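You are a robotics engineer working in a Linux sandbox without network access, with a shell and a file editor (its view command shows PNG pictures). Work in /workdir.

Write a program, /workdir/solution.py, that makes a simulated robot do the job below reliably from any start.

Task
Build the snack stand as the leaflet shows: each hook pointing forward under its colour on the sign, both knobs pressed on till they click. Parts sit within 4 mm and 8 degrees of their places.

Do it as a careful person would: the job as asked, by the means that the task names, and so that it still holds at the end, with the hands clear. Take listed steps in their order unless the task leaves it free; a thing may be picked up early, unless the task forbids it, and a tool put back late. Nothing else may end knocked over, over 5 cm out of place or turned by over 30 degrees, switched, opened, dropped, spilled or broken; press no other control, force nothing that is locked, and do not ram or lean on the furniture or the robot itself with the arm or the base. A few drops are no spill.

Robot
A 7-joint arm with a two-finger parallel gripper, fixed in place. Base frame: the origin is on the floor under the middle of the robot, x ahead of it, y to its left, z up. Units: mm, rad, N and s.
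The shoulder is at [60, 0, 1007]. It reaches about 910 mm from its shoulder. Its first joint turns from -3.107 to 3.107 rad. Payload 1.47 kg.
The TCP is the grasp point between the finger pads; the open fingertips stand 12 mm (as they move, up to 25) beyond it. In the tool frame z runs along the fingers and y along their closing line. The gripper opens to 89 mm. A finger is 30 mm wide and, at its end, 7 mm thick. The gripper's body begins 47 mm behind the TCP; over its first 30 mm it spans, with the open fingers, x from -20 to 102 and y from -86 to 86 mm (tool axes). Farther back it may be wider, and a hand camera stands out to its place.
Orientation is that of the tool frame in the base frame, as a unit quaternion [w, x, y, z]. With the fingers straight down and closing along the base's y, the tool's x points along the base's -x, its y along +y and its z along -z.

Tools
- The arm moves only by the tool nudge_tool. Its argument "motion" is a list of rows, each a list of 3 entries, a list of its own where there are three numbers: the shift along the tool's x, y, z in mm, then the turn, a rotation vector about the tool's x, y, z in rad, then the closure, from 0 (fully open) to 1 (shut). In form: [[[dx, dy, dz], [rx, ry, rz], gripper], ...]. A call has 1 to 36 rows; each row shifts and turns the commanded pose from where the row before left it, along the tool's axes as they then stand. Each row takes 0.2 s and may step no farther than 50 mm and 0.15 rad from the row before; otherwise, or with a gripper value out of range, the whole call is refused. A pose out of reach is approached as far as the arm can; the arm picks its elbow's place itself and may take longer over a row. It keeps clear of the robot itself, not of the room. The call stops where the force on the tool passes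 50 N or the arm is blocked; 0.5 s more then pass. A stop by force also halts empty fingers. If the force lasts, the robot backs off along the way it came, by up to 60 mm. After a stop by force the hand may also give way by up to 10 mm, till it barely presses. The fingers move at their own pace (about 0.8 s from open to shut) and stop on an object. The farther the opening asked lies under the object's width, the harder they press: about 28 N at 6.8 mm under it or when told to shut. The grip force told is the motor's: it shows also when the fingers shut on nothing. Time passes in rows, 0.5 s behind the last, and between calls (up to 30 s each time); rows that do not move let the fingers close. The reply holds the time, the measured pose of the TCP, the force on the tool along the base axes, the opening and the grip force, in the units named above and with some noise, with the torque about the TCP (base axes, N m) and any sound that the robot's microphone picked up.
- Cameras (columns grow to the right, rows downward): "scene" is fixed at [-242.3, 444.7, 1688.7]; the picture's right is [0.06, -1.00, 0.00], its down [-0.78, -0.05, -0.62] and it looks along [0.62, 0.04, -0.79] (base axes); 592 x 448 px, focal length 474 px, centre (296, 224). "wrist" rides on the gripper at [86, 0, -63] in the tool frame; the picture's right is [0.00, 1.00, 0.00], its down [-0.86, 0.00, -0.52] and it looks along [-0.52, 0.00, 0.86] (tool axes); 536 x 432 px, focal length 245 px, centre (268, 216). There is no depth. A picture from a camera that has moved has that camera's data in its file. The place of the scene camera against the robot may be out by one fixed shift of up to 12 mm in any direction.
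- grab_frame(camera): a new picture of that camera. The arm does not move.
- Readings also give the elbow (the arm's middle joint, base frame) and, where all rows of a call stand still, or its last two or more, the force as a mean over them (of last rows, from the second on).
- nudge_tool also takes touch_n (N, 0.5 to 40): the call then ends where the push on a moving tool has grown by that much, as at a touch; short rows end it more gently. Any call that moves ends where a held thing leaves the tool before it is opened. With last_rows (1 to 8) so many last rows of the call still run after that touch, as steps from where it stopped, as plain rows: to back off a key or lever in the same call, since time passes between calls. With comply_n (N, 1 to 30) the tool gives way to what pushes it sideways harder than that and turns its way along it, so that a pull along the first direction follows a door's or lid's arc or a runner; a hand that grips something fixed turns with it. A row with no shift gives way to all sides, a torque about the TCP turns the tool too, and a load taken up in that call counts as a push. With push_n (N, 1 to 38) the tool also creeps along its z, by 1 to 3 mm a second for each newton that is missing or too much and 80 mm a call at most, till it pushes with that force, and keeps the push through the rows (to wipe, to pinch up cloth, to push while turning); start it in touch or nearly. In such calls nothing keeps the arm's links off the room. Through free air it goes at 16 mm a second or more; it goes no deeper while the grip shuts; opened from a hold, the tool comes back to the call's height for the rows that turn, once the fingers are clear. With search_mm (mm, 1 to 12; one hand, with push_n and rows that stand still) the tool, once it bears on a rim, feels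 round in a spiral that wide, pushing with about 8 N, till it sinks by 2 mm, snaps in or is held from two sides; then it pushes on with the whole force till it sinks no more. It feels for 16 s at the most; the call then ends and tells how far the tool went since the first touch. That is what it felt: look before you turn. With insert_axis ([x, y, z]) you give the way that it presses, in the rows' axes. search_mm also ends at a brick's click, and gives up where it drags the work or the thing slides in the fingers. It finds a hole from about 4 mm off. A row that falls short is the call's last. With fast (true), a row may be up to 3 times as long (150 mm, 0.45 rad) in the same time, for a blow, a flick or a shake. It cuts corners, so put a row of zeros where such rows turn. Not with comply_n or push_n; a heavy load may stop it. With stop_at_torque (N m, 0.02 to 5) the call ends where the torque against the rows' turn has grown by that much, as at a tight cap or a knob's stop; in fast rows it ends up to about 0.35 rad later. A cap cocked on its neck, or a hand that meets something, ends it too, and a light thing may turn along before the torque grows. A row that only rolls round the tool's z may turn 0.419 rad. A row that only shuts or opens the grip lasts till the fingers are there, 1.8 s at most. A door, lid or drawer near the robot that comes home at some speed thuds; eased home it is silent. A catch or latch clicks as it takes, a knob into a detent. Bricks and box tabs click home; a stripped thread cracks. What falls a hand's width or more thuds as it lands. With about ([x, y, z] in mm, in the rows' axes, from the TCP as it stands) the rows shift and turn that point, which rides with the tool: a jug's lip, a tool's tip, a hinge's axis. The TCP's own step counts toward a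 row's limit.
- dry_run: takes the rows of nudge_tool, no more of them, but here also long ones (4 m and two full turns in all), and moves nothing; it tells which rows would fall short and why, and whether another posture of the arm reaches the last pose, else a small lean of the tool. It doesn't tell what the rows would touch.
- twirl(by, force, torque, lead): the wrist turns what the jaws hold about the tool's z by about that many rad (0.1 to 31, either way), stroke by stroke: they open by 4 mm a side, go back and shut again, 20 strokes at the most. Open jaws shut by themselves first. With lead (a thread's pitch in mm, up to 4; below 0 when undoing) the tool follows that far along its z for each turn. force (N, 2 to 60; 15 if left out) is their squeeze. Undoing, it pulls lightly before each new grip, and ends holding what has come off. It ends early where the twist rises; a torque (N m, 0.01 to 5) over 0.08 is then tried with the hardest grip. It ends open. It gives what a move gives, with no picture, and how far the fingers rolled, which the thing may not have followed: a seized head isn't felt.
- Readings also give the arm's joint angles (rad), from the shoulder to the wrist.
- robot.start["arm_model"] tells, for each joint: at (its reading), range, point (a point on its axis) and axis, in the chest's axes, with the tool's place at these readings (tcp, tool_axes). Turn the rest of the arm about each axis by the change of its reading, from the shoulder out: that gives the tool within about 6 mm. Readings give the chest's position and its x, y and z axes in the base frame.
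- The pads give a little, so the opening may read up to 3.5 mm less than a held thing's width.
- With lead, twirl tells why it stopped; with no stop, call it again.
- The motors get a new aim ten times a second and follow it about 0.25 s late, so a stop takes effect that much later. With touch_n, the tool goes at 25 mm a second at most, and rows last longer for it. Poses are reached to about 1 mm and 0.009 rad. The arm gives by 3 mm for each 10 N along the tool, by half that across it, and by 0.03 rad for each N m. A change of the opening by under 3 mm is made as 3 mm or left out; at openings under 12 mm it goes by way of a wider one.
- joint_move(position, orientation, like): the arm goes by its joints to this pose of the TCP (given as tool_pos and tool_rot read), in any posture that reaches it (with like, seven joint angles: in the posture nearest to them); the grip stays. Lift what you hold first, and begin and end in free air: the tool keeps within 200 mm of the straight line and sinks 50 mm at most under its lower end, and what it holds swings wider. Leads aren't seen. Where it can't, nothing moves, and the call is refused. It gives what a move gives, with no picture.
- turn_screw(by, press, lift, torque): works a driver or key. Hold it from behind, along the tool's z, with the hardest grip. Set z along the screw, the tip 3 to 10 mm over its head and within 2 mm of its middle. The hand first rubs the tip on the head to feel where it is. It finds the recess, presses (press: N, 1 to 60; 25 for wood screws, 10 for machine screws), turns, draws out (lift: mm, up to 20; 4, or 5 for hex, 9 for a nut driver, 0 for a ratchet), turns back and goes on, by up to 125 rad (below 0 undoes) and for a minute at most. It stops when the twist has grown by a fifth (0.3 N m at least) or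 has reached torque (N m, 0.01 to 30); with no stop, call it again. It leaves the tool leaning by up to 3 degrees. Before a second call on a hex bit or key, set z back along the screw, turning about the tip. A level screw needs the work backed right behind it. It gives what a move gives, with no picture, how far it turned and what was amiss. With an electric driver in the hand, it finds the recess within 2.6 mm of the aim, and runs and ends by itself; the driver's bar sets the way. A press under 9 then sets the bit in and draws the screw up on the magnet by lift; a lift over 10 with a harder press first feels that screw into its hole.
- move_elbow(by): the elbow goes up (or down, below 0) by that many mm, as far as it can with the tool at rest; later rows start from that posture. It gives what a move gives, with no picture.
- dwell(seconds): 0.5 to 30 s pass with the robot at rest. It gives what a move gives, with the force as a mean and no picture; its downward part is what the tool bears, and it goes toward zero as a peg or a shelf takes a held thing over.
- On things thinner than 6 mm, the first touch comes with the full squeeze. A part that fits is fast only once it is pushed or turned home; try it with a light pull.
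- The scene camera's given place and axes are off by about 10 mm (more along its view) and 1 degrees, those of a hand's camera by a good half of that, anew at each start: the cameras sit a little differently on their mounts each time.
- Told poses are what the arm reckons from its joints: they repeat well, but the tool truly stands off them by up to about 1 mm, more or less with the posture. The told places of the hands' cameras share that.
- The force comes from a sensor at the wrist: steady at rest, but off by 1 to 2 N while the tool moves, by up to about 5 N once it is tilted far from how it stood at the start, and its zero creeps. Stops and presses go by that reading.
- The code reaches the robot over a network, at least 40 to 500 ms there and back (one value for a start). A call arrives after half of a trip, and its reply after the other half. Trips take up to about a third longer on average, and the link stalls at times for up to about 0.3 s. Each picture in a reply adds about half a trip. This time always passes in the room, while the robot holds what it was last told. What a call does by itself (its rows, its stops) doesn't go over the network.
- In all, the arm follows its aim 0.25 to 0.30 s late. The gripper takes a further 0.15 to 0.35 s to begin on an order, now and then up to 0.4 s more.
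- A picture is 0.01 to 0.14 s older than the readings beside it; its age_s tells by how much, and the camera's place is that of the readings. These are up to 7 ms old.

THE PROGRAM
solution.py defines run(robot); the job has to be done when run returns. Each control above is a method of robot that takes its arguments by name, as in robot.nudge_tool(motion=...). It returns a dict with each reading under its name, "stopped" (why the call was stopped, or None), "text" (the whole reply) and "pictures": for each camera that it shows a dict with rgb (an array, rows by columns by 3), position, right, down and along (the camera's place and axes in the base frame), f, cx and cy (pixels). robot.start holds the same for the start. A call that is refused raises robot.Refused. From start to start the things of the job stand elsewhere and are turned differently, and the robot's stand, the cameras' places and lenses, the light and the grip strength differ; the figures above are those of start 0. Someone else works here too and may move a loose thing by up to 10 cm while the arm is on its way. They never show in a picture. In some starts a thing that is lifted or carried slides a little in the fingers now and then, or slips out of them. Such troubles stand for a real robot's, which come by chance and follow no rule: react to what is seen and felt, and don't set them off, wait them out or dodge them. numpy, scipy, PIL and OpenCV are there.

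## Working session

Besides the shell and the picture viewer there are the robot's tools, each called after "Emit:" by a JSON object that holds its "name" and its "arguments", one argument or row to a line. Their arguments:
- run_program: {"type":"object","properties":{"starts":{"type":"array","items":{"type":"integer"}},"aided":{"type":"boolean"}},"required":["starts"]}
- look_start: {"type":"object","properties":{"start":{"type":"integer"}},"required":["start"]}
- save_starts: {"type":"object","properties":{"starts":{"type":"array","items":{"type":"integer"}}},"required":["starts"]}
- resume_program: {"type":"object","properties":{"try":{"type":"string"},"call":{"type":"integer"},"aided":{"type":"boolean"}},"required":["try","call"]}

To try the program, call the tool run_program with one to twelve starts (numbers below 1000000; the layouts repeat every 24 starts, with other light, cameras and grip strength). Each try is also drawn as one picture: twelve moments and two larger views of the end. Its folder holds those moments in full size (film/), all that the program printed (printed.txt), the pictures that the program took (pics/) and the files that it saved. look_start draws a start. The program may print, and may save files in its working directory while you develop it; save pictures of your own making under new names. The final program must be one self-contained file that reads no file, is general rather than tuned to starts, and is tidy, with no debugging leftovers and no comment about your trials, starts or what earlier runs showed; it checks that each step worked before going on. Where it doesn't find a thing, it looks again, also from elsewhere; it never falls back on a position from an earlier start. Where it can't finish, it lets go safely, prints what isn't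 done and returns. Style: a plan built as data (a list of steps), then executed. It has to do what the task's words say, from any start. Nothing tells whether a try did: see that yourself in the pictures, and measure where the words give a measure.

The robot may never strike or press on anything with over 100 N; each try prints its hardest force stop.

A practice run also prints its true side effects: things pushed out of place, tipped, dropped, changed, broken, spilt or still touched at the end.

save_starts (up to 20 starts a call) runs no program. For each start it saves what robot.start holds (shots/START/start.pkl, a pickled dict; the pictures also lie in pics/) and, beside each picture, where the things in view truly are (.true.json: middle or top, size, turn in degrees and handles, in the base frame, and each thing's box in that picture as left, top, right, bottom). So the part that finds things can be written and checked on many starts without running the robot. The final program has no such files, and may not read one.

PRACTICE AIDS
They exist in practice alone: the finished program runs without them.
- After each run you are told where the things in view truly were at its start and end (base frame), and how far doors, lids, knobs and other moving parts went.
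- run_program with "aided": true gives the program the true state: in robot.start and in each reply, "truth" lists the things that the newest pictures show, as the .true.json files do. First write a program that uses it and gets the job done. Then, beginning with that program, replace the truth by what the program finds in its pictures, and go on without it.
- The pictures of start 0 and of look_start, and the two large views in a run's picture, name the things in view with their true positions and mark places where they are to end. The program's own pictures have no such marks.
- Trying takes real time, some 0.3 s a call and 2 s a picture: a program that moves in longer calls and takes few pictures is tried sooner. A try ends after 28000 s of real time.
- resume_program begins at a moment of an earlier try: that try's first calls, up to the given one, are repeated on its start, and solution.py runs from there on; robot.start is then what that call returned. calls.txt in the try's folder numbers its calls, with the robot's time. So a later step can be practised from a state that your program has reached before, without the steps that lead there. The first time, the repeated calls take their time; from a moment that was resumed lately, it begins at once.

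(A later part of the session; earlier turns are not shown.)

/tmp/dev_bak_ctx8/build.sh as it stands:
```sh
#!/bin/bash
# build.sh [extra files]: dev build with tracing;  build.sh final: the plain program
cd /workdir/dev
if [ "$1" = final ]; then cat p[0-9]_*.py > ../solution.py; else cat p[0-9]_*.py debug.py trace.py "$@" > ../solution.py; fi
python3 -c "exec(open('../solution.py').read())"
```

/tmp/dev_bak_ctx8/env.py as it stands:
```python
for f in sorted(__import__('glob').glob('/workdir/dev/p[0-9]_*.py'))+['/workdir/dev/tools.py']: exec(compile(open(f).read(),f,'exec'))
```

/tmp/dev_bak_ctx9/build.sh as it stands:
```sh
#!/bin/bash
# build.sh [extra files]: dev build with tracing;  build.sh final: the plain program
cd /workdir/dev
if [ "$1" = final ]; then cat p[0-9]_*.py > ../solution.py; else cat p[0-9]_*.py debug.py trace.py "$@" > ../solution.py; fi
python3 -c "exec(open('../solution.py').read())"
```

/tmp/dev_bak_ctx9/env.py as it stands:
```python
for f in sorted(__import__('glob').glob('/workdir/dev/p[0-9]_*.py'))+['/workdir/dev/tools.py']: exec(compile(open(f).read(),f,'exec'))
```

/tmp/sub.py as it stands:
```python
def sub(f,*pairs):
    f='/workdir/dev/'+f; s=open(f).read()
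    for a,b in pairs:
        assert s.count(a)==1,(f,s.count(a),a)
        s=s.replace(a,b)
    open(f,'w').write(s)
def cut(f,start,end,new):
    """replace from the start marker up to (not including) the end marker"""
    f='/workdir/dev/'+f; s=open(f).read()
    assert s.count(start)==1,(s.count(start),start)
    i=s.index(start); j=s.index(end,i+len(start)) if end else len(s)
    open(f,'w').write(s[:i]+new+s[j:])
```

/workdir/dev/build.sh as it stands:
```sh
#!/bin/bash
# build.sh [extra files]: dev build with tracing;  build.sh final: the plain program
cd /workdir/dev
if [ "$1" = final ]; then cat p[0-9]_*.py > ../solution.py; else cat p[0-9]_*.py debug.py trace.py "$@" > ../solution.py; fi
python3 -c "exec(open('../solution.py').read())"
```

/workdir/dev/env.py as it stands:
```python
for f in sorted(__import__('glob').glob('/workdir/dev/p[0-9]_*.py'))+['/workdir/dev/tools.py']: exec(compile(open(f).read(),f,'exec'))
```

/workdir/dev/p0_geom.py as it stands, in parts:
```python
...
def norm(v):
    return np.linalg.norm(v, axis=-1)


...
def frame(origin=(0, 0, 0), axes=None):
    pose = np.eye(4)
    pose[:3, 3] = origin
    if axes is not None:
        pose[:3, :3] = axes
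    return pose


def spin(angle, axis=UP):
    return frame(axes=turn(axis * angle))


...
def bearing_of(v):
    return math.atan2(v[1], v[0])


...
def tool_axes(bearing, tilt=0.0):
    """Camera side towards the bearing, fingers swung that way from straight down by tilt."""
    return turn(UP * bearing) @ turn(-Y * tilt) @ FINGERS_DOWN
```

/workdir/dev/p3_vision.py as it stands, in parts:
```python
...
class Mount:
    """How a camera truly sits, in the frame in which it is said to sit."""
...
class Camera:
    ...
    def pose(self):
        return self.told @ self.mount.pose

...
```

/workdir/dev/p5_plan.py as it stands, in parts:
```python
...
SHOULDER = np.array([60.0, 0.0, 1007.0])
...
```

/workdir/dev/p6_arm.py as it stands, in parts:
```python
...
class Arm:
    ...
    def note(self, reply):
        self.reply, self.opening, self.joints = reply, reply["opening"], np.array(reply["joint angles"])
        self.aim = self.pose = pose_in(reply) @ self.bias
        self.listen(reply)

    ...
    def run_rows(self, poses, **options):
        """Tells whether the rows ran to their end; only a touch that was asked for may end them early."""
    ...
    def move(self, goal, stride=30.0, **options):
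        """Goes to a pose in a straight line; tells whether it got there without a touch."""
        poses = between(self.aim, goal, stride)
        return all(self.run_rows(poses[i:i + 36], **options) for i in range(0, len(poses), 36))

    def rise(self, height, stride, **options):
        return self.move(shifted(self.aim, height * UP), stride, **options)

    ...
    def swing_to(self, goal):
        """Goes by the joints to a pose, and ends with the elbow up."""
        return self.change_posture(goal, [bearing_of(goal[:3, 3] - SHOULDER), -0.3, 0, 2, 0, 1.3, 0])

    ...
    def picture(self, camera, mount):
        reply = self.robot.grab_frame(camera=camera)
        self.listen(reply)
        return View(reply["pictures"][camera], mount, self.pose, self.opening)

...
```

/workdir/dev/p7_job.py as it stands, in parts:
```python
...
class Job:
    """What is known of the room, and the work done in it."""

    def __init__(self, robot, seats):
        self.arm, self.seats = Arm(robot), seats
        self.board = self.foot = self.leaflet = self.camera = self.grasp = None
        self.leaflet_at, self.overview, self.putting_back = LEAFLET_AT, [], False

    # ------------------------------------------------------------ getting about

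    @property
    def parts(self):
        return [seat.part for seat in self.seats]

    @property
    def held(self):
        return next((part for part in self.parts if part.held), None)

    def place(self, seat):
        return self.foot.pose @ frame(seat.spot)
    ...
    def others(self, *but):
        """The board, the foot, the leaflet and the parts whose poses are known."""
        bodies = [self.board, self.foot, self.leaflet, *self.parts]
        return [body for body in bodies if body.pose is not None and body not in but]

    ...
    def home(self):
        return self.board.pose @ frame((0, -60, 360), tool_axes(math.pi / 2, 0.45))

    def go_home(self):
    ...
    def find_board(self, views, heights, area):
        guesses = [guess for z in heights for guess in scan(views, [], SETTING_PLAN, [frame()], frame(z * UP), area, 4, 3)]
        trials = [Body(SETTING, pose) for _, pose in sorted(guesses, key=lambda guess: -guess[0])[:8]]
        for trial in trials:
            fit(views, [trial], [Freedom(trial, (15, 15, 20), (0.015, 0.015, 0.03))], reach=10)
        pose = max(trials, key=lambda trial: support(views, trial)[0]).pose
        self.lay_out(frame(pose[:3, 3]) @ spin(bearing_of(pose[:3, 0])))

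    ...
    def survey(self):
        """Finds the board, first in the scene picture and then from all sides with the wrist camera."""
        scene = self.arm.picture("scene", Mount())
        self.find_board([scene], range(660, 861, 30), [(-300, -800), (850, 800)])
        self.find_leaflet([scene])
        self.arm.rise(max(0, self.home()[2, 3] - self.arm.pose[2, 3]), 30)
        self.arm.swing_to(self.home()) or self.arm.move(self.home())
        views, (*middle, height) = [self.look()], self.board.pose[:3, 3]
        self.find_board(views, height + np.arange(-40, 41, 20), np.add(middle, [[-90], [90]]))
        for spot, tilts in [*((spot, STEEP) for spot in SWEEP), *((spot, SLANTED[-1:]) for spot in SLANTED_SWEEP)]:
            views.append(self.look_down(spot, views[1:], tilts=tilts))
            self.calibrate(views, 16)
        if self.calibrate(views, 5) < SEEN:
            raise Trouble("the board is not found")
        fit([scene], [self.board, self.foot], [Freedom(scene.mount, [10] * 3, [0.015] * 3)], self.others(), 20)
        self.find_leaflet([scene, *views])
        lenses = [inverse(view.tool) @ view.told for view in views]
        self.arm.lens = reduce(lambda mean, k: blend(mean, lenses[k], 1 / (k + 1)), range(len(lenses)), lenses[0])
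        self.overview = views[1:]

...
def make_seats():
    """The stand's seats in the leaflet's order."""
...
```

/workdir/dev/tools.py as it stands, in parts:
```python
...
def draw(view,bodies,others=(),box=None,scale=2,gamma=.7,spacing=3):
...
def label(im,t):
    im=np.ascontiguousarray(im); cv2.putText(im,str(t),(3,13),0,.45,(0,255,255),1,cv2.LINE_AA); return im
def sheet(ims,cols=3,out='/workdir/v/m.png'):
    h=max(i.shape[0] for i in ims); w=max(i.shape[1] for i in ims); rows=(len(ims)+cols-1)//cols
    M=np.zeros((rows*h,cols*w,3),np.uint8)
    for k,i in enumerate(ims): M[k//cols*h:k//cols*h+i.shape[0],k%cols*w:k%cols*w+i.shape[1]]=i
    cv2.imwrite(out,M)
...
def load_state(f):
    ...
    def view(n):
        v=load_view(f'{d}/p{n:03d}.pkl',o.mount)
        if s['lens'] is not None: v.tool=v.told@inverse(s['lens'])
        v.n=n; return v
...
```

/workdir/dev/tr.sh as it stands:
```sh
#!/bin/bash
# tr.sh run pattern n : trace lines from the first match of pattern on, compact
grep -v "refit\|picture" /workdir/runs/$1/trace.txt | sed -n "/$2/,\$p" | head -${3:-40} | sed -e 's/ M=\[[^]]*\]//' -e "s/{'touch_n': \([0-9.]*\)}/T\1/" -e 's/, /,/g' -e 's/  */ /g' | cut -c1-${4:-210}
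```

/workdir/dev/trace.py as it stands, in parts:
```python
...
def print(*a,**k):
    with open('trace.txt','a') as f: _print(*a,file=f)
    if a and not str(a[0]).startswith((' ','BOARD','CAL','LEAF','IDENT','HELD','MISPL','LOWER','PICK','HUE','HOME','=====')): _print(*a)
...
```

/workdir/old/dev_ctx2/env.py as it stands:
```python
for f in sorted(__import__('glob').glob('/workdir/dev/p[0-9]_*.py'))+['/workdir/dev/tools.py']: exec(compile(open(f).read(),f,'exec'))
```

Emit:
{"name": "run_program", "arguments": {
  "starts": [25,26,27,28,30,32,36,38],
  "aided": true
}}

```text
start 25: the program ran to its end; ended at 1396 s after 656 calls; force stops 0; side effects: none; picture: runs/025_start25/film.png
truly, at the start (base frame, mm): stand post middle [668.0, 315.0, 880.0], turned -45.0 degrees; stand post middle [732.0, 251.0, 880.0], turned -45.0 degrees; packet hook middle [671.0, 120.0, 778.0], turned -45.0 degrees; packet hook middle [558.0, 233.0, 778.0], turned -45.0 degrees; packet hook middle [614.0, 176.0, 778.0], turned -45.0 degrees; hook rail middle [124.0, 586.0, 760.0], turned 137.0 degrees; snack sign middle [262.0, 651.0, 784.0], turned -45.0 degrees; end knob middle [325.0, 300.0, 760.0], turned -129.0 degrees; end knob middle [396.0, 255.0, 760.0], turned -150.0 degrees; grey work board middle [428.0, 400.0, 761.0], turned -45.0 degrees; stand foot middle [468.0, 440.0, 768.0], turned -45.0 degrees
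truly, at the end (base frame, mm): stand post middle [411.0, 559.0, 887.0], turned -64.0 degrees; stand post middle [587.0, 382.0, 886.0], turned -133.0 degrees; packet hook middle [411.0, 494.0, 932.0], turned -45.0 degrees; packet hook middle [467.0, 439.0, 933.0], turned -45.0 degrees; packet hook middle [523.0, 382.0, 932.0], turned -45.0 degrees; hook rail middle [498.0, 471.0, 926.0], turned -45.0 degrees; snack sign middle [318.0, 636.0, 785.0], turned -56.0 degrees; end knob middle [339.0, 310.0, 760.0], turned -39.0 degrees; end knob middle [394.0, 257.0, 761.0], turned 123.0 degrees; grey work board middle [428.0, 400.0, 761.0], turned -45.0 degrees; stand foot middle [468.0, 440.0, 768.0], turned -45.0 degrees
truly, parts that move: left curtain slides from 0 (shut) to 806 (open) mm: 644.6 at the start, 644.6 to 644.6 on the way, 644.6 at the end
secure the knobs: INJECTED drop
fit the left post: INJECTED drop
fit the right post: INJECTED drop
fit the rail: INJECTED drop
fit the left hook: INJECTED drop
fit the sign: INJECTED drop
check the hooks: a sign is not found
check the hooks: a sign is not found
not done: check the hooks, fit the sign, fit the left knob, press the left knob on, fit the right knob, press the right knob on, check the stand

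start 26: the program ran to its end; ended at 18 s after 12 calls; force stops 0; side effects: none; picture: runs/025_start26/film.png
truly, at the start (base frame, mm): stand post middle [545.0, -300.0, 880.0], turned -90.0 degrees; stand post middle [545.0, -390.0, 880.0], turned -90.0 degrees; packet hook middle [409.0, -440.0, 778.0], turned -90.0 degrees; packet hook middle [409.0, -280.0, 778.0], turned -90.0 degrees; packet hook middle [409.0, -360.0, 778.0], turned -90.0 degrees; hook rail middle [312.0, 268.0, 760.0], turned 94.0 degrees; snack sign middle [495.0, 225.0, 784.0], turned -90.0 degrees; end knob middle [311.0, 2.0, 760.0], turned 5.0 degrees; end knob middle [276.0, -258.0, 760.0], turned 148.0 degrees; stand foot middle [492.0, -70.0, 768.0], turned -90.0 degrees; grey work board middle [435.0, -70.0, 761.0], turned -90.0 degrees
truly, at the end (base frame, mm): stand post middle [545.0, -300.0, 880.0], turned -90.0 degrees; stand post middle [545.0, -390.0, 880.0], turned -90.0 degrees; packet hook middle [409.0, -440.0, 778.0], turned -90.0 degrees; packet hook middle [409.0, -280.0, 778.0], turned -90.0 degrees; hook rail middle [312.0, 268.0, 760.0], turned 94.0 degrees; snack sign middle [495.0, 225.0, 784.0], turned -90.0 degrees; end knob middle [311.0, 2.0, 760.0], turned 5.0 degrees; end knob middle [276.0, -258.0, 760.0], turned 148.0 degrees; stand foot middle [492.0, -70.0, 768.0], turned -90.0 degrees; grey work board middle [435.0, -70.0, 761.0], turned -90.0 degrees
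truly, parts that move: left curtain slides from 0 (shut) to 806 (open) mm: 644.6 at the start, 644.6 to 644.6 on the way, 644.6 at the end
find the board: the arm fell short
find the board: the arm fell short
find the board: the arm fell short
not done: find the board, find the parts, secure the knobs, read the sign, fit the left post, fit the right post, fit the rail, fit the left hook, fit the middle hook, fit the right hook, check the hooks, fit the sign, fit the left knob, press the left knob on, fit the right knob, press the right knob on, check the stand

start 27: the program ran to its end; ended at 1798 s after 811 calls; force stops 0; side effects: none; picture: runs/025_start27/film.png
truly, at the start (base frame, mm): stand post middle [633.0, 279.0, 880.0], turned -45.0 degrees; stand post middle [696.0, 216.0, 880.0], turned -45.0 degrees; packet hook middle [636.0, 84.0, 778.0], turned -45.0 degrees; packet hook middle [523.0, 197.0, 778.0], turned -45.0 degrees; packet hook middle [579.0, 141.0, 778.0], turned -45.0 degrees; hook rail middle [225.0, 669.0, 760.0], turned -43.0 degrees; snack sign middle [226.0, 615.0, 784.0], turned -45.0 degrees; end knob middle [405.0, 201.0, 760.0], turned -22.0 degrees; end knob middle [391.0, 256.0, 760.0], turned -105.0 degrees; grey work board middle [392.0, 364.0, 761.0], turned -45.0 degrees
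truly, at the end (base frame, mm): stand post middle [375.0, 523.0, 886.0], turned -17.0 degrees; stand post middle [552.0, 347.0, 886.0], turned -171.0 degrees; packet hook middle [375.0, 458.0, 932.0], turned -45.0 degrees; packet hook middle [429.0, 403.0, 932.0], turned -45.0 degrees; packet hook middle [485.0, 347.0, 932.0], turned -45.0 degrees; hook rail middle [463.0, 435.0, 926.0], turned 135.0 degrees; snack sign middle [464.0, 434.0, 972.0], turned -45.0 degrees; end knob middle [375.0, 523.0, 1022.0], turned 48.0 degrees; end knob middle [549.0, 199.0, 760.0], turned 2.0 degrees; grey work board middle [392.0, 364.0, 761.0], turned -45.0 degrees; stand foot middle [433.0, 405.0, 768.0], turned -45.0 degrees
truly, parts that move: left curtain slides from 0 (shut) to 806 (open) mm: 644.6 at the start, 644.6 to 644.6 on the way, 644.6 at the end
fit the right post: INJECTED drop
fit the right post: the post does not go in
fit the right post: the post does not go in
fit the rail: INJECTED drop
fit the rail: INJECTED drop
fit the rail: stopped in row 4: the held thing left the tool; the commanded pose is now the measured one
fit the left knob: INJECTED drop
fit the right knob: no grip on the knob
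fit the right knob: no grip on the knob
fit the right knob: no grip on the knob
fit the right knob: no grip on the knob
fit the right knob: no grip on the knob
fit the right knob: no grip on the knob
fit the right knob: no grip on the knob
not done: fit the right knob, press the right knob on, check the stand

start 28: the program ran to its end; ended at 1255 s after 572 calls; force stops 0; side effects: none; picture: runs/025_start28/film.png
truly, at the start (base frame, mm): stand post middle [668.0, 315.0, 880.0], turned -45.0 degrees; stand post middle [732.0, 251.0, 880.0], turned -45.0 degrees; packet hook middle [671.0, 120.0, 778.0], turned -45.0 degrees; packet hook middle [558.0, 233.0, 778.0], turned -45.0 degrees; packet hook middle [615.0, 176.0, 778.0], turned -45.0 degrees; hook rail middle [198.0, 610.0, 760.0], turned 147.0 degrees; snack sign middle [262.0, 651.0, 784.0], turned -45.0 degrees; end knob middle [343.0, 298.0, 760.0], turned 7.0 degrees; end knob middle [386.0, 257.0, 760.0], turned 93.0 degrees; grey work board middle [428.0, 400.0, 761.0], turned -45.0 degrees; stand foot middle [468.0, 440.0, 768.0], turned -45.0 degrees
truly, at the end (base frame, mm): stand post middle [410.0, 558.0, 886.0], turned -108.0 degrees; stand post middle [587.0, 382.0, 886.0], turned 46.0 degrees; packet hook middle [411.0, 493.0, 932.0], turned -45.0 degrees; packet hook middle [464.0, 440.0, 932.0], turned -45.0 degrees; packet hook middle [521.0, 383.0, 933.0], turned -45.0 degrees; hook rail middle [498.0, 470.0, 926.0], turned 135.0 degrees; snack sign middle [274.0, 663.0, 775.0], turned -45.0 degrees; end knob middle [343.0, 300.0, 761.0], turned 96.0 degrees; end knob middle [388.0, 257.0, 761.0], turned 5.0 degrees; grey work board middle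 [428.0, 400.0, 761.0], turned -45.0 degrees; stand foot middle [468.0, 440.0, 768.0], turned -45.0 degrees
truly, parts that move: left curtain slides from 0 (shut) to 806 (open) mm: 644.6 at the start, 644.6 to 644.6 on the way, 644.6 at the end
fit the left post: INJECTED drop
fit the right post: INJECTED drop
fit the rail: INJECTED drop
fit the sign: INJECTED drop
fit the sign: no grip on the sign
fit the sign: no grip on the sign
fit the sign: no grip on the sign
fit the sign: no grip on the sign
fit the sign: no grip on the sign
fit the sign: no grip on the sign
not done: check the hooks, fit the sign, fit the left knob, press the left knob on, fit the right knob, press the right knob on, check the stand

start 30: the program ran to its end; ended at 1381 s after 581 calls; force stops 0; side effects: none; picture: runs/025_start30/film.png
truly, at the start (base frame, mm): stand post middle [633.0, 279.0, 880.0], turned -45.0 degrees; stand post middle [696.0, 216.0, 880.0], turned -45.0 degrees; packet hook middle [636.0, 84.0, 778.0], turned -45.0 degrees; packet hook middle [523.0, 197.0, 778.0], turned -45.0 degrees; packet hook middle [579.0, 141.0, 778.0], turned -45.0 degrees; hook rail middle [134.0, 523.0, 760.0], turned -45.0 degrees; snack sign middle [226.0, 615.0, 784.0], turned -45.0 degrees; end knob middle [212.0, 325.0, 760.0], turned 179.0 degrees; end knob middle [370.0, 196.0, 761.0], turned 84.0 degrees; grey work board middle [392.0, 364.0, 761.0], turned -45.0 degrees; stand foot middle [433.0, 405.0, 768.0], turned -45.0 degrees
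truly, at the end (base frame, mm): stand post middle [375.0, 523.0, 886.0], turned -14.0 degrees; stand post middle [552.0, 346.0, 886.0], turned 93.0 degrees; packet hook middle [375.0, 458.0, 932.0], turned -45.0 degrees; packet hook middle [431.0, 403.0, 933.0], turned -45.0 degrees; packet hook middle [486.0, 347.0, 932.0], turned -45.0 degrees; hook rail middle [464.0, 435.0, 926.0], turned -45.0 degrees; snack sign middle [463.0, 436.0, 972.0], turned -45.0 degrees; end knob middle [552.0, 346.0, 1022.0], turned -173.0 degrees; end knob middle [375.0, 524.0, 1022.0], turned -143.0 degrees; grey work board middle [392.0, 364.0, 761.0], turned -45.0 degrees; stand foot middle [433.0, 405.0, 768.0], turned -45.0 degrees
truly, parts that move: left curtain slides from 0 (shut) to 806 (open) mm: 644.6 at the start, 644.6 to 644.6 on the way, 644.6 at the end
secure the knobs: INJECTED drop
fit the right post: INJECTED drop
fit the left hook: INJECTED drop
fit the sign: INJECTED drop
fit the left knob: INJECTED drop
the stand is built

start 32: the program ran to its end; ended at 1123 s after 574 calls; force stops 0; side effects: none; picture: runs/025_start32/film.png
truly, at the start (base frame, mm): stand post middle [562.0, 350.0, 880.0], turned -45.0 degrees; stand post middle [626.0, 287.0, 880.0], turned -45.0 degrees; packet hook middle [565.0, 155.0, 778.0], turned -45.0 degrees; packet hook middle [452.0, 268.0, 778.0], turned -45.0 degrees; packet hook middle [508.0, 212.0, 778.0], turned -45.0 degrees; hook rail middle [68.0, 583.0, 760.0], turned -72.0 degrees; snack sign middle [155.0, 686.0, 784.0], turned -45.0 degrees; end knob middle [344.0, 320.0, 760.0], turned 62.0 degrees; end knob middle [368.0, 274.0, 760.0], turned 50.0 degrees
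truly, at the end (base frame, mm): stand post middle [304.0, 594.0, 886.0], turned -14.0 degrees; stand post middle [481.0, 417.0, 886.0], turned -22.0 degrees; packet hook middle [305.0, 528.0, 932.0], turned -45.0 degrees; packet hook middle [359.0, 474.0, 932.0], turned -45.0 degrees; packet hook middle [415.0, 419.0, 933.0], turned -45.0 degrees; hook rail middle [392.0, 506.0, 926.0], turned -45.0 degrees; snack sign middle [392.0, 506.0, 972.0], turned -45.0 degrees; end knob middle [481.0, 417.0, 1022.0], turned -42.0 degrees; end knob middle [304.0, 594.0, 1022.0], turned 134.0 degrees; grey work board middle [322.0, 435.0, 761.0], turned -45.0 degrees; stand foot middle [362.0, 476.0, 768.0], turned -45.0 degrees
truly, parts that move: left curtain slides from 0 (shut) to 806 (open) mm: 644.6 at the start, 644.6 to 644.6 on the way, 644.6 at the end
fit the rail: INJECTED drop
fit the left hook: INJECTED drop
fit the right hook: INJECTED drop
fit the sign: INJECTED drop
fit the left knob: INJECTED drop
the stand is built

start 36: the program ran to its end; ended at 1652 s after 789 calls; force stops 0; side effects: none; picture: runs/025_start36/film.png
truly, at the start (base frame, mm): stand post middle [595.0, -250.0, 880.0], turned -90.0 degrees; stand post middle [595.0, -340.0, 880.0], turned -90.0 degrees; packet hook middle [459.0, -390.0, 778.0], turned -90.0 degrees; packet hook middle [459.0, -230.0, 778.0], turned -90.0 degrees; packet hook middle [459.0, -310.0, 778.0], turned -90.0 degrees; hook rail middle [360.0, 303.0, 760.0], turned -105.0 degrees; snack sign middle [545.0, 275.0, 784.0], turned -90.0 degrees; end knob middle [333.0, 97.0, 760.0], turned -107.0 degrees; end knob middle [352.0, -61.0, 760.0], turned 161.0 degrees
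truly, at the end (base frame, mm): stand post middle [585.0, 105.0, 886.0], turned -1.0 degrees; stand post middle [585.0, -145.0, 886.0], turned 115.0 degrees; packet hook middle [540.0, 58.0, 932.0], turned -90.0 degrees; packet hook middle [540.0, -21.0, 932.0], turned -90.0 degrees; packet hook middle [540.0, -98.0, 932.0], turned -90.0 degrees; hook rail middle [586.0, -20.0, 926.0], turned 90.0 degrees; snack sign middle [585.0, -20.0, 972.0], turned 90.0 degrees; end knob middle [585.0, -145.0, 1022.0], turned 174.0 degrees; end knob middle [585.0, 105.0, 1022.0], turned 148.0 degrees; grey work board middle [485.0, -20.0, 761.0], turned -90.0 degrees; stand foot middle [543.0, -20.0, 768.0], turned -90.0 degrees
truly, parts that move: left curtain slides from 0 (shut) to 806 (open) mm: 644.6 at the start, 644.6 to 644.6 on the way, 644.6 at the end
secure the knobs: INJECTED drop
fit the right post: INJECTED drop
fit the rail: INJECTED drop
fit the left hook: INJECTED drop
fit the left hook: stopped in row 7: the held thing left the tool; the commanded pose is now the measured one
fit the middle hook: INJECTED drop
fit the sign: INJECTED drop
check the stand: the sign is not seen in its place
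check the stand: the sign is not seen in its place
not done: check the stand

start 38: the program ran to its end; ended at 898 s after 351 calls; force stops 0; side effects: none; picture: runs/025_start38/film.png
truly, at the start (base frame, mm): stand post middle [704.0, 279.0, 880.0], turned -45.0 degrees; stand post middle [767.0, 216.0, 880.0], turned -45.0 degrees; packet hook middle [706.0, 84.0, 778.0], turned -45.0 degrees; packet hook middle [593.0, 197.0, 778.0], turned -45.0 degrees; packet hook middle [650.0, 141.0, 778.0], turned -45.0 degrees; hook rail middle [197.0, 629.0, 760.0], turned -55.0 degrees; snack sign middle [297.0, 615.0, 784.0], turned -45.0 degrees; end knob middle [448.0, 159.0, 760.0], turned 153.0 degrees; end knob middle [282.0, 394.0, 760.0], turned 163.0 degrees; grey work board middle [463.0, 364.0, 761.0], turned -45.0 degrees; stand foot middle [504.0, 405.0, 768.0], turned -45.0 degrees
truly, at the end (base frame, mm): stand post middle [445.0, 523.0, 886.0], turned -116.0 degrees; stand post middle [600.0, 379.0, 795.0], turned -147.0 degrees; packet hook middle [706.0, 84.0, 778.0], turned -45.0 degrees; packet hook middle [593.0, 197.0, 778.0], turned -45.0 degrees; packet hook middle [650.0, 141.0, 778.0], turned -45.0 degrees; hook rail middle [197.0, 629.0, 760.0], turned -55.0 degrees; snack sign middle [297.0, 615.0, 784.0], turned -45.0 degrees; end knob middle [441.0, 254.0, 761.0], turned 53.0 degrees; end knob middle [282.0, 397.0, 760.0], turned 75.0 degrees; grey work board middle [463.0, 364.0, 761.0], turned -45.0 degrees; stand foot middle [504.0, 405.0, 768.0], turned -45.0 degrees
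truly, parts that move: left curtain slides from 0 (shut) to 806 (open) mm: 644.6 at the start, 644.6 to 644.6 on the way, 644.6 at the end
secure the knobs: INJECTED drop
fit the left post: INJECTED drop
fit the right post: INJECTED drop
fit the right post: a post is not found
fit the right post: a post is not found
not done: fit the right post, fit the rail, fit the left hook, fit the middle hook, fit the right hook, check the hooks, fit the sign, fit the left knob, press the left knob on, fit the right knob, press the right knob on, check the stand
```

```bash
cd /workdir/dev; cut -c1-330 ../runs/025_start26/trace.txt | head -40
```

```text
===== find the board call 0 cpu 0
  #1 picture scene
BOARD [427.97 -64.9  747.35] yaw -1.5844 support 0.50
LEAFLET [-351.2, 181.8, -8.0] [-520, 4, -15] (np.float64(0.649629027273701), np.float64(30.006269797394214))
  #2 nudge3  t=4.0 p=[448.5, -57.0, 1107.1] F=[0.1, 0.6, -0.2] M=[-0.08, 0.03, 0.0] o=88.8/0.1 q=[1.4, -0.8, -1.0, 1.9, -0.6, 1.7, -2.7] ez=1238
  #3 nudge32  t=7.6 p=[422.2, -60.1, 1107.0] F=[0.2, 0.5, -0.1] M=[-0.07, 0.03, -0.01] o=88.8/0.0 q=[2.3, -1.7, -0.3, 1.9, -1.3, 2.7, -3.1] ez=1013 out of reach, approached as far as the arm can: row 11 (row 11: the arm would meet the robot's body; short by 2.0 mm and 0.07 rad)
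find the board: the arm fell short
===== find the board call 3 cpu 2
  #4 picture scene
BOARD [427.56 -64.79 747.72] yaw -1.5840 support 0.46
LEAFLET [-351.0, 181.9, -8.0] [-520, 4, -16] (np.float64(0.6587519433800756), np.float64(29.84231678486998))
  #5 nudge1  t=11.2 p=[422.4, -60.2, 1108.2] F=[0.0, 0.4, 0.3] M=[-0.05, 0.01, -0.01] o=88.8/0.0 q=[2.3, -1.7, -0.3, 1.9, -1.3, 2.7, -3.1] ez=1014
  #6 nudge22  t=12.7 p=[422.4, -60.2, 1108.2] F=[-0.1, 0.4, 0.2] M=[-0.04, 0.0, -0.01] o=88.8/0.0 q=[2.3, -1.7, -0.3, 1.9, -1.3, 2.7, -3.1] ez=1014 out of reach, approached as far as the arm can: row 1 (row 1: the arm would meet the robot's body; short by 2.0 mm and 0.105 rad)
find the board: the arm fell short
===== find the board call 6 cpu 4
  #7 picture scene
BOARD [428.35 -65.04 746.45] yaw -1.5856 support 0.47
LEAFLET [-352.0, 183.0, -8.0] [-520, 2, -8] (np.float64(0.6285515768869911), np.float64(27.98363338788871))
  #8 nudge1  t=16.4 p=[422.4, -60.2, 1108.2] F=[0.0, 0.4, 0.4] M=[-0.06, 0.0, -0.01] o=88.8/0.1 q=[2.3, -1.7, -0.3, 1.9, -1.3, 2.7, -3.1] ez=1014
  #9 nudge22  t=17.9 p=[422.4, -60.2, 1108.2] F=[0.0, 0.3, 0.3] M=[-0.04, 0.0, -0.01] o=88.8/0.0 q=[2.3, -1.7, -0.3, 1.9, -1.3, 2.7, -3.1] ez=1014 out of reach, approached as far as the arm can: row 1 (row 1: the arm would meet the robot's body; short by 2.0 mm and 0.105 rad)
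find the board: the arm fell short
not done: find the board, find the parts, secure the knobs, read the sign, fit the left post, fit the right post, fit the rail, fit the left hook, fit the middle hook, fit the right hook, check the hooks, fit the sign, fit the left knob, press the left knob on, fit the right knob, press the right knob on, check the stand
```

View /workdir/runs/025_start26/film.png

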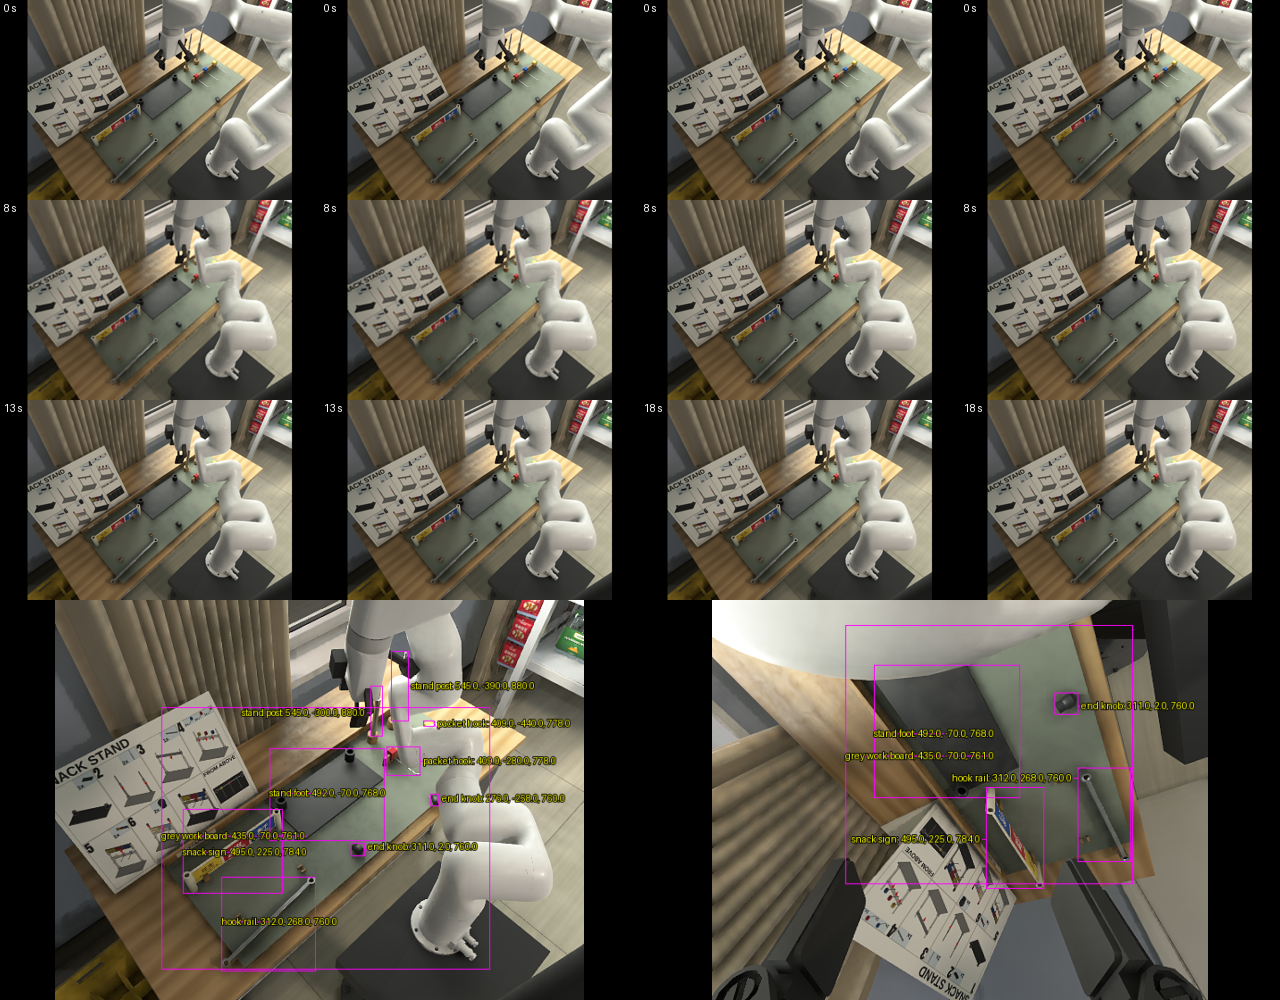

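```bash
cd /workdir/dev; cat > /tmp/x2.py <<'E'
def _run(robot):
    job=Job(robot,make_seats()); arm=job.arm
    scene = arm.picture("scene", Mount())
    job.find_board([scene], range(660, 861, 30), [(-300, -800), (850, 800)])
    print('q0',arm.joints.round(2),arm.pose[:3,3])
    arm.rise(max(0, job.home()[2, 3] - arm.pose[2, 3]), 30)
    def jm(goal,like):
        x,y,z,w=Rotation.from_matrix(goal[:3,:3]).as_quat()
        try: arm.note(robot.joint_move(position=goal[:3,3].tolist(),orientation=[w,x,y,z],like=list(map(float,like)))); print('ok',arm.joints.round(2)); return True
        except robot.Refused as e: print('refused',e); return False
    home=job.home(); like=[bearing_of(home[:3,3]-SHOULDER),-0.3,0,2,0,1.3,0]
    if not jm(home,like):
        arm.run_rows([arm.aim@spin(-arm.joints[6]*k/24) for k in range(1,25)]); print('rolled',arm.joints.round(2))
        if not jm(home,like):
            arm.move(home); print('moved',arm.joints.round(2)); jm(home,like)
E
./build.sh /tmp/x2.py
```

```text
(no output)
```

Emit:
{"name": "run_program", "arguments": {
  "starts": [26,26,2,19,23,18],
  "aided": true
}}

```text
start 26: the program ran to its end; ended at 14 s after 7 calls; force stops 0; side effects: none; picture: runs/026_start26/film.png
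truly, at the start (base frame, mm): stand post middle [545.0, -300.0, 880.0], turned -90.0 degrees; stand post middle [545.0, -390.0, 880.0], turned -90.0 degrees; packet hook middle [409.0, -440.0, 778.0], turned -90.0 degrees; packet hook middle [409.0, -280.0, 778.0], turned -90.0 degrees; packet hook middle [409.0, -360.0, 778.0], turned -90.0 degrees; hook rail middle [312.0, 268.0, 760.0], turned 94.0 degrees; snack sign middle [495.0, 225.0, 784.0], turned -90.0 degrees; end knob middle [311.0, 2.0, 760.0], turned 5.0 degrees; end knob middle [276.0, -258.0, 760.0], turned 148.0 degrees; stand foot middle [492.0, -70.0, 768.0], turned -90.0 degrees; grey work board middle [435.0, -70.0, 761.0], turned -90.0 degrees
truly, at the end (base frame, mm): stand post middle [545.0, -300.0, 880.0], turned -90.0 degrees; stand post middle [545.0, -390.0, 880.0], turned -90.0 degrees; packet hook middle [409.0, -440.0, 778.0], turned -90.0 degrees; packet hook middle [409.0, -280.0, 778.0], turned -90.0 degrees; packet hook middle [409.0, -360.0, 778.0], turned -90.0 degrees; hook rail middle [312.0, 268.0, 760.0], turned 94.0 degrees; snack sign middle [495.0, 225.0, 784.0], turned -90.0 degrees; end knob middle [311.0, 2.0, 760.0], turned 5.0 degrees; end knob middle [276.0, -258.0, 760.0], turned 148.0 degrees; grey work board middle [435.0, -70.0, 761.0], turned -90.0 degrees; stand foot middle [492.0, -70.0, 768.0], turned -90.0 degrees
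truly, parts that move: left curtain slides from 0 (shut) to 806 (open) mm: 644.6 at the start, 644.6 to 644.6 on the way, 644.6 at the end
q0 [ 1.33 -0.84 -1.03  2.07 -0.7   1.59 -2.66] [ 448.6  -57.6 1041.9]
refused it found no way there; nothing moved
rolled [ 0.72 -0.38 -0.69  1.92 -0.24  1.53 -0.35]
refused it found no way there; nothing moved
moved [ 0.4  -1.04 -0.39  2.5  -0.43  1.2   0.2 ]
refused it found no way there; nothing moved

start 2: the program ran to its end; ended at 6 s after 3 calls; force stops 0; side effects: none; picture: runs/026_start2/film.png
truly, at the start (base frame, mm): stand post middle [545.0, -300.0, 880.0], turned -90.0 degrees; stand post middle [545.0, -390.0, 880.0], turned -90.0 degrees; packet hook middle [409.0, -440.0, 778.0], turned -90.0 degrees; packet hook middle [409.0, -280.0, 778.0], turned -90.0 degrees; packet hook middle [409.0, -360.0, 778.0], turned -90.0 degrees; hook rail middle [312.0, 268.0, 760.0], turned 94.0 degrees; snack sign middle [495.0, 225.0, 784.0], turned -90.0 degrees; end knob middle [311.0, 2.0, 760.0], turned 5.0 degrees; end knob middle [276.0, -258.0, 760.0], turned 148.0 degrees; grey work board middle [435.0, -70.0, 761.0], turned -90.0 degrees; stand foot middle [492.0, -70.0, 768.0], turned -90.0 degrees
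truly, at the end (base frame, mm): stand post middle [545.0, -300.0, 880.0], turned -90.0 degrees; stand post middle [545.0, -390.0, 880.0], turned -90.0 degrees; packet hook middle [409.0, -440.0, 778.0], turned -90.0 degrees; packet hook middle [409.0, -280.0, 778.0], turned -90.0 degrees; packet hook middle [409.0, -360.0, 778.0], turned -90.0 degrees; hook rail middle [312.0, 268.0, 760.0], turned 94.0 degrees; snack sign middle [495.0, 225.0, 784.0], turned -90.0 degrees; end knob middle [311.0, 2.0, 760.0], turned 5.0 degrees; end knob middle [276.0, -258.0, 760.0], turned 148.0 degrees; grey work board middle [435.0, -70.0, 761.0], turned -90.0 degrees; stand foot middle [492.0, -70.0, 768.0], turned -90.0 degrees
q0 [ 1.49 -0.79 -0.73  2.03 -0.5   1.74 -2.31] [ 378.2   88.6 1117.4]
ok [-0.34 -0.92  0.03  2.54  0.18  1.09 -0.38]

start 19: the program ran to its end; ended at 7 s after 3 calls; force stops 0; side effects: none; picture: runs/026_start19/film.png
truly, at the start (base frame, mm): stand post middle [545.0, -150.0, 880.0], turned -90.0 degrees; stand post middle [545.0, -240.0, 880.0], turned -90.0 degrees; packet hook middle [409.0, -290.0, 778.0], turned -90.0 degrees; packet hook middle [409.0, -130.0, 778.0], turned -90.0 degrees; packet hook middle [409.0, -210.0, 778.0], turned -90.0 degrees; hook rail middle [327.0, 408.0, 760.0], turned -87.0 degrees; snack sign middle [495.0, 375.0, 784.0], turned -90.0 degrees; end knob middle [307.0, 192.0, 760.0], turned 51.0 degrees; end knob middle [291.0, -89.0, 760.0], turned 91.0 degrees
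truly, at the end (base frame, mm): stand post middle [545.0, -150.0, 880.0], turned -90.0 degrees; stand post middle [545.0, -240.0, 880.0], turned -90.0 degrees; packet hook middle [409.0, -290.0, 778.0], turned -90.0 degrees; packet hook middle [409.0, -130.0, 778.0], turned -90.0 degrees; packet hook middle [409.0, -210.0, 778.0], turned -90.0 degrees; hook rail middle [327.0, 408.0, 760.0], turned -87.0 degrees; snack sign middle [495.0, 375.0, 784.0], turned -90.0 degrees; end knob middle [307.0, 192.0, 760.0], turned 51.0 degrees; end knob middle [291.0, -89.0, 760.0], turned 91.0 degrees; grey work board middle [435.0, 80.0, 761.0], turned -90.0 degrees; stand foot middle [493.0, 80.0, 768.0], turned -90.0 degrees
q0 [-0.89 -0.26 -0.04  2.07 -0.01  1.34  2.22] [ 299.8 -322.8 1052.7]
ok [ 0.36 -0.97 -0.01  2.48 -0.17  1.22  0.39]

start 23: the program ran to its end; ended at 8 s after 3 calls; force stops 0; side effects: none; picture: runs/026_start23/film.png
truly, at the start (base frame, mm): stand post middle [545.0, -100.0, 880.0], turned -90.0 degrees; stand post middle [545.0, -190.0, 880.0], turned -90.0 degrees; packet hook middle [409.0, -240.0, 778.0], turned -90.0 degrees; packet hook middle [409.0, -80.0, 778.0], turned -90.0 degrees; packet hook middle [409.0, -160.0, 778.0], turned -90.0 degrees; hook rail middle [343.0, 391.0, 760.0], turned -109.0 degrees; snack sign middle [495.0, 425.0, 784.0], turned -90.0 degrees; end knob middle [318.0, -53.0, 760.0], turned -92.0 degrees; end knob middle [324.0, 15.0, 760.0], turned 117.0 degrees; grey work board middle [435.0, 130.0, 761.0], turned -90.0 degrees; stand foot middle [493.0, 130.0, 768.0], turned -90.0 degrees
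truly, at the end (base frame, mm): stand post middle [545.0, -100.0, 880.0], turned -90.0 degrees; stand post middle [545.0, -190.0, 880.0], turned -90.0 degrees; packet hook middle [409.0, -240.0, 778.0], turned -90.0 degrees; packet hook middle [409.0, -80.0, 778.0], turned -90.0 degrees; packet hook middle [409.0, -160.0, 778.0], turned -90.0 degrees; hook rail middle [343.0, 391.0, 760.0], turned -109.0 degrees; snack sign middle [495.0, 425.0, 784.0], turned -90.0 degrees; end knob middle [318.0, -53.0, 760.0], turned -92.0 degrees; end knob middle [324.0, 15.0, 760.0], turned 117.0 degrees; grey work board middle [435.0, 130.0, 761.0], turned -90.0 degrees; stand foot middle [493.0, 130.0, 768.0], turned -90.0 degrees
q0 [ 1.43 -0.79 -0.81  2.05 -0.55  1.69 -2.41] [ 404.3   56.  1097.2]
ok [ 0.19 -0.78  0.24  2.4  -0.    1.08  0.4 ]

start 18: the program ran to its end; ended at 8 s after 3 calls; force stops 0; side effects: none; picture: runs/026_start18/film.png
truly, at the start (base frame, mm): stand post middle [527.0, 315.0, 880.0], turned -45.0 degrees; stand post middle [590.0, 251.0, 880.0], turned -45.0 degrees; packet hook middle [530.0, 120.0, 778.0], turned -45.0 degrees; packet hook middle [417.0, 233.0, 778.0], turned -45.0 degrees; packet hook middle [473.0, 176.0, 778.0], turned -45.0 degrees; hook rail middle [-11.0, 513.0, 760.0], turned -46.0 degrees; snack sign middle [120.0, 651.0, 784.0], turned -45.0 degrees; end knob middle [294.0, 182.0, 760.0], turned 102.0 degrees; end knob middle [352.0, 166.0, 760.0], turned -9.0 degrees; grey work board middle [286.0, 400.0, 761.0], turned -45.0 degrees; stand foot middle [327.0, 440.0, 768.0], turned -45.0 degrees
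truly, at the end (base frame, mm): stand post middle [527.0, 315.0, 880.0], turned -45.0 degrees; stand post middle [590.0, 251.0, 880.0], turned -45.0 degrees; packet hook middle [530.0, 120.0, 778.0], turned -45.0 degrees; packet hook middle [417.0, 233.0, 778.0], turned -45.0 degrees; packet hook middle [473.0, 176.0, 778.0], turned -45.0 degrees; hook rail middle [-11.0, 513.0, 760.0], turned -46.0 degrees; snack sign middle [120.0, 651.0, 784.0], turned -45.0 degrees; end knob middle [294.0, 182.0, 760.0], turned 102.0 degrees; end knob middle [352.0, 166.0, 760.0], turned -9.0 degrees; grey work board middle [286.0, 400.0, 761.0], turned -45.0 degrees; stand foot middle [327.0, 440.0, 768.0], turned -45.0 degrees
truly, parts that move: left curtain slides from 0 (shut) to 806 (open) mm: 644.6 at the start, 644.6 to 644.6 on the way, 644.6 at the end
q0 [ 0.51 -0.01  0.02  1.88  0.    1.28 -2.6 ] [ 467.6  243.1 1028.4]
ok [ 0.97 -0.65  0.13  2.38 -0.07  0.99  0.35]
```

```bash
cd /workdir/dev; cat > /tmp/e1.py <<'E'
exec(open('/tmp/sub.py').read())
sub('p7_job.py',
('''        return self.board.pose @ frame((0, -60, 360), tool_axes(math.pi / 2, 0.45))
''','''        """A pose high over the board; the closer that is to the shoulder, the less the tool leans."""
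        spot = self.board.pose @ frame((0, -60, 360))
        return spot @ frame(axes=tool_axes(math.pi / 2, min((norm(spot[:3, 3] - SHOULDER) - 270) / 330, 0.45)))
'''),
('''        self.arm.swing_to(self.home()) or self.arm.move(self.home())
''','''        if not self.arm.swing_to(self.home()):
            self.arm.unroll()
            self.arm.move(self.home())
'''))
sub('p6_arm.py',
('''    @property
    def twist(self):''','''    def unroll(self):
        """Rolls the tool till the last joint is in the middle of its range."""
        self.run_rows([self.aim @ spin(angle) for angle in np.linspace(0, -self.joints[6], 25)])

    @property
    def twist(self):'''))
E
python3 /tmp/e1.py; ./tr.sh 025_start36 "===== fit the sign" 400 230 | grep -E "=====|IDENT|PICK|LOWERED|FOLLOW|fit the|check the|HELD|INJ" | head -40
```

```text
===== fit the sign call 578 cpu 142
IDENT sign True [-295.1,59.6,-0.2] [0,0,0] [0.77,0.7] | est-true [0.1,-0.7,0.1] true [-295.0,60.0,35.0] yaw -90.0 tilt 0
PICK sign cost 0.0 (-45,0,50) spot [0.0,0.0,8.0] tilt 0.00 -> 0.00 goal [0.0,100.0,187.5] [0,0,0]
fit the sign: INJECTED drop
IDENT sign True [-242.4,49.2,29.2] [116,2079,1963] [0.7,0.72,0.75,0.69] | est-true [-0.2,-0.3,0.2] true [-233.0,83.0,28.0] yaw -105.0 tilt 92
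===== check the hooks call 606 cpu 150
===== fit the sign call 615 cpu 151
IDENT sign True [-242.5,48.8,29.4] [117,2074,1967] [0.81,0.78] | est-true [-0.3,-0.7,0.4] true [-233.0,83.0,28.0] yaw -105.0 tilt 92
PICK sign cost 8.1 (45,0,44) spot [7.0,0.0,4.0] tilt 0.15 -> 1.57 goal [0.0,100.0,212.5] [0,0,3142]
HELD sign off 1.1 vs grip [0.02 0.33 0.67] [-1.97 -1. -0.7 ] 0.63/61 | est-true [-0.3,-1.0,0.0] true [1.0,50.0,320.0] yaw -90.0 tilt 0
HELD sign off 0.2 vs grip [-0.01 0.33 0.72] [-1.32 -0.59 -0.72] 0.65/61 | est-true [-0.3,-0.8,0.0] true [-0.0,101.0,320.0] yaw -90.0 tilt 0
LOWERED left -9.3 of 62 [-1.1,99.1,203.2] [1,-1,3141]
IDENT sign True [-0.1,100.1,187.9] [1,2,-3142] [0.6,0.57] | est-true [0.1,-0.3,0.2] true [-0.0,100.0,223.0] yaw -90.0 tilt 0
PICK sign cost 0.0 (45,0,50) spot [0.0,0.0,8.0] tilt 0.00 -> 0.00 goal [0.0,100.0,187.5] [0,0,0]
HELD sign off 16.6 vs grip [-0.15 -0.33 15.58] [ 1.16 -0.13 6.98] 0.77/82 | est-true [-0.2,0.2,-1.0] true [-0.0,49.0,304.0] yaw 90.0 tilt 0
HELD sign off 0.5 vs grip [-0.18 -0.32 15.79] [0.34 1.31 7.08] 0.77/49 | est-true [-0.3,-0.1,-1.3] true [1.0,101.0,320.0] yaw 90.0 tilt 0
LOWERED left 0.0 of 86 [-0.1,99.5,185.7] [5,-1,0]
IDENT sign True [-0.1,99.5,187.5] [-9,1,3] [0.72,0.38] | est-true [0.1,-0.6,-0.2] true [-0.0,100.0,223.0] yaw 90.0 tilt 0
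===== fit the left knob call 675 cpu 160
IDENT knob True [33.6,-145.4,11.2] [-1453,-1031,-1453] [0.76,0.72] | est-true [-0.7,-0.6,0.5] true [39.0,-132.0,11.0] yaw 71.0 tilt 90
PICK knob cost 3.3 (0,0,18.5) spot [-7.0,0.0,15.0] tilt 0.00 -> 1.57 goal [-125.0,100.0,257.5] [0,0,-1963]
HELD knob off 1.7 vs grip [-0.67 0.16 -1.36] [-2.93 -2.35 1.67] 0.62/35 | est-true [-0.6,-1.4,-0.3] true [-124.0,49.0,298.0] yaw 147.0 tilt 0
HELD knob off 0.2 vs grip [-0.6 0.18 -1.43] [-2.2 -0.45 4.06] 0.64/70 | est-true [-0.0,-1.3,-0.5] true [-125.0,101.0,299.0] yaw 148.0 tilt 1
LOWERED left 2.3 of 16 [-126.5,99.7,259.8] [5,1,-1963]
IDENT knob True [-125.6,100.3,259.7] [5,2,-1940] [0.66,0.47] | est-true [-0.4,-0.1,-0.0] true [-125.0,100.0,274.0] yaw 148.0 tilt 0
===== press the left knob on call 710 cpu 163
===== fit the right knob call 719 cpu 163
IDENT knob True [-34.1,-140.2,11.2] [-691,-1489,-879] [0.67,0.73] | est-true [-0.6,-0.8,-0.5] true [-41.0,-128.0,12.0] yaw -57.0 tilt 90
PICK knob cost 3.3 (0,0,18.5) spot [-7.0,-0.0,18.0] tilt 0.13 -> 1.44 goal [125.0,100.0,257.5] [0,0,1309]
HELD knob off 1.3 vs grip [-0.24 0.15 -0.66] [ -0.63 -11.85 2.63] 0.69/54 | est-true [-0.8,-1.5,-0.5] true [126.0,50.0,297.0] yaw 175.0 tilt 1
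HELD knob off 0.5 vs grip [-0.57 0.07 -0.45] [ -4.32 -11.48 1.88] 0.66/66 | est-true [-0.3,-1.6,-0.5] true [126.0,102.0,298.0] yaw 174.0 tilt 1
LOWERED left 1.9 of 16 [124.1,99.1,259.4] [2,-3,1305]
IDENT knob True [124.4,99.7,259.8] [-1,4,1248] [0.67,0.77] | est-true [-0.4,-0.7,0.1] true [125.0,100.0,274.0] yaw 174.0 tilt 0
===== press the right knob on call 752 cpu 166
===== check the stand call 762 cpu 166
IDENT sign True [-0.1,99.5,188.3] [0,-3,-3139] [0.65,0.62] | est-true [0.1,-0.8,0.6] true [-0.0,100.0,223.0] yaw 90.0 tilt 0
check the stand: the sign is not seen in its place
===== check the stand call 775 cpu 170
IDENT sign True [-0.0,99.7,188.3] [0,1,-3140] [0.65,0.73] | est-true [0.2,-0.7,0.6] true [-0.0,100.0,223.0] yaw 90.0 tilt 0
check the stand: the sign is not seen in its place
```

```bash
cd /workdir/dev; ls ../runs/025_start36/s6[0-7]*; cat > /tmp/v1.py <<'E'
exec(open('/workdir/dev/env.py').read())
ims=[]
for f in sys.argv[2:]:
    s=load_state(glob.glob(f'/workdir/runs/{f}*.pkl')[0]); k=int(sys.argv[1]); p=s.parts[k]
    for n in s.raw['views'][k][-2:]:
        v=s.view(n); ims.append(label(draw(v,[p],s.others(p),scale=1),f'{f} {n}'))
sheet(ims,3)
E
python3 /tmp/v1.py 6 025_start36/s619_ident 025_start36/s67 025_start36/s77
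```

```text
../runs/025_start36/s606_ident.pkl
../runs/025_start36/s606_step.pkl
../runs/025_start36/s615_step.pkl
../runs/025_start36/s620_ident.pkl
../runs/025_start36/s633_held.pkl
../runs/025_start36/s635_held.pkl
../runs/025_start36/s646_ident.pkl
../runs/025_start36/s657_held.pkl
../runs/025_start36/s660_held.pkl
../runs/025_start36/s673_ident.pkl
../runs/025_start36/s675_step.pklTraceback (most recent call last):
  File "/tmp/v1.py", line 4, in <module>
    s=load_state(glob.glob(f'/workdir/runs/{f}*.pkl')[0]); k=int(sys.argv[1]); p=s.parts[k]
                 ~~~~~~~~~~~~~~~~~~~~~~~~~~~~~~~~~~~~^^^
IndexError: list index out of range
```

```bash
cd /workdir/dev; cp /tmp/v1.py vstate.py; python3 vstate.py 6 025_start36/s620_ident 025_start36/s646 025_start36/s673
```

```text
(no output)
```

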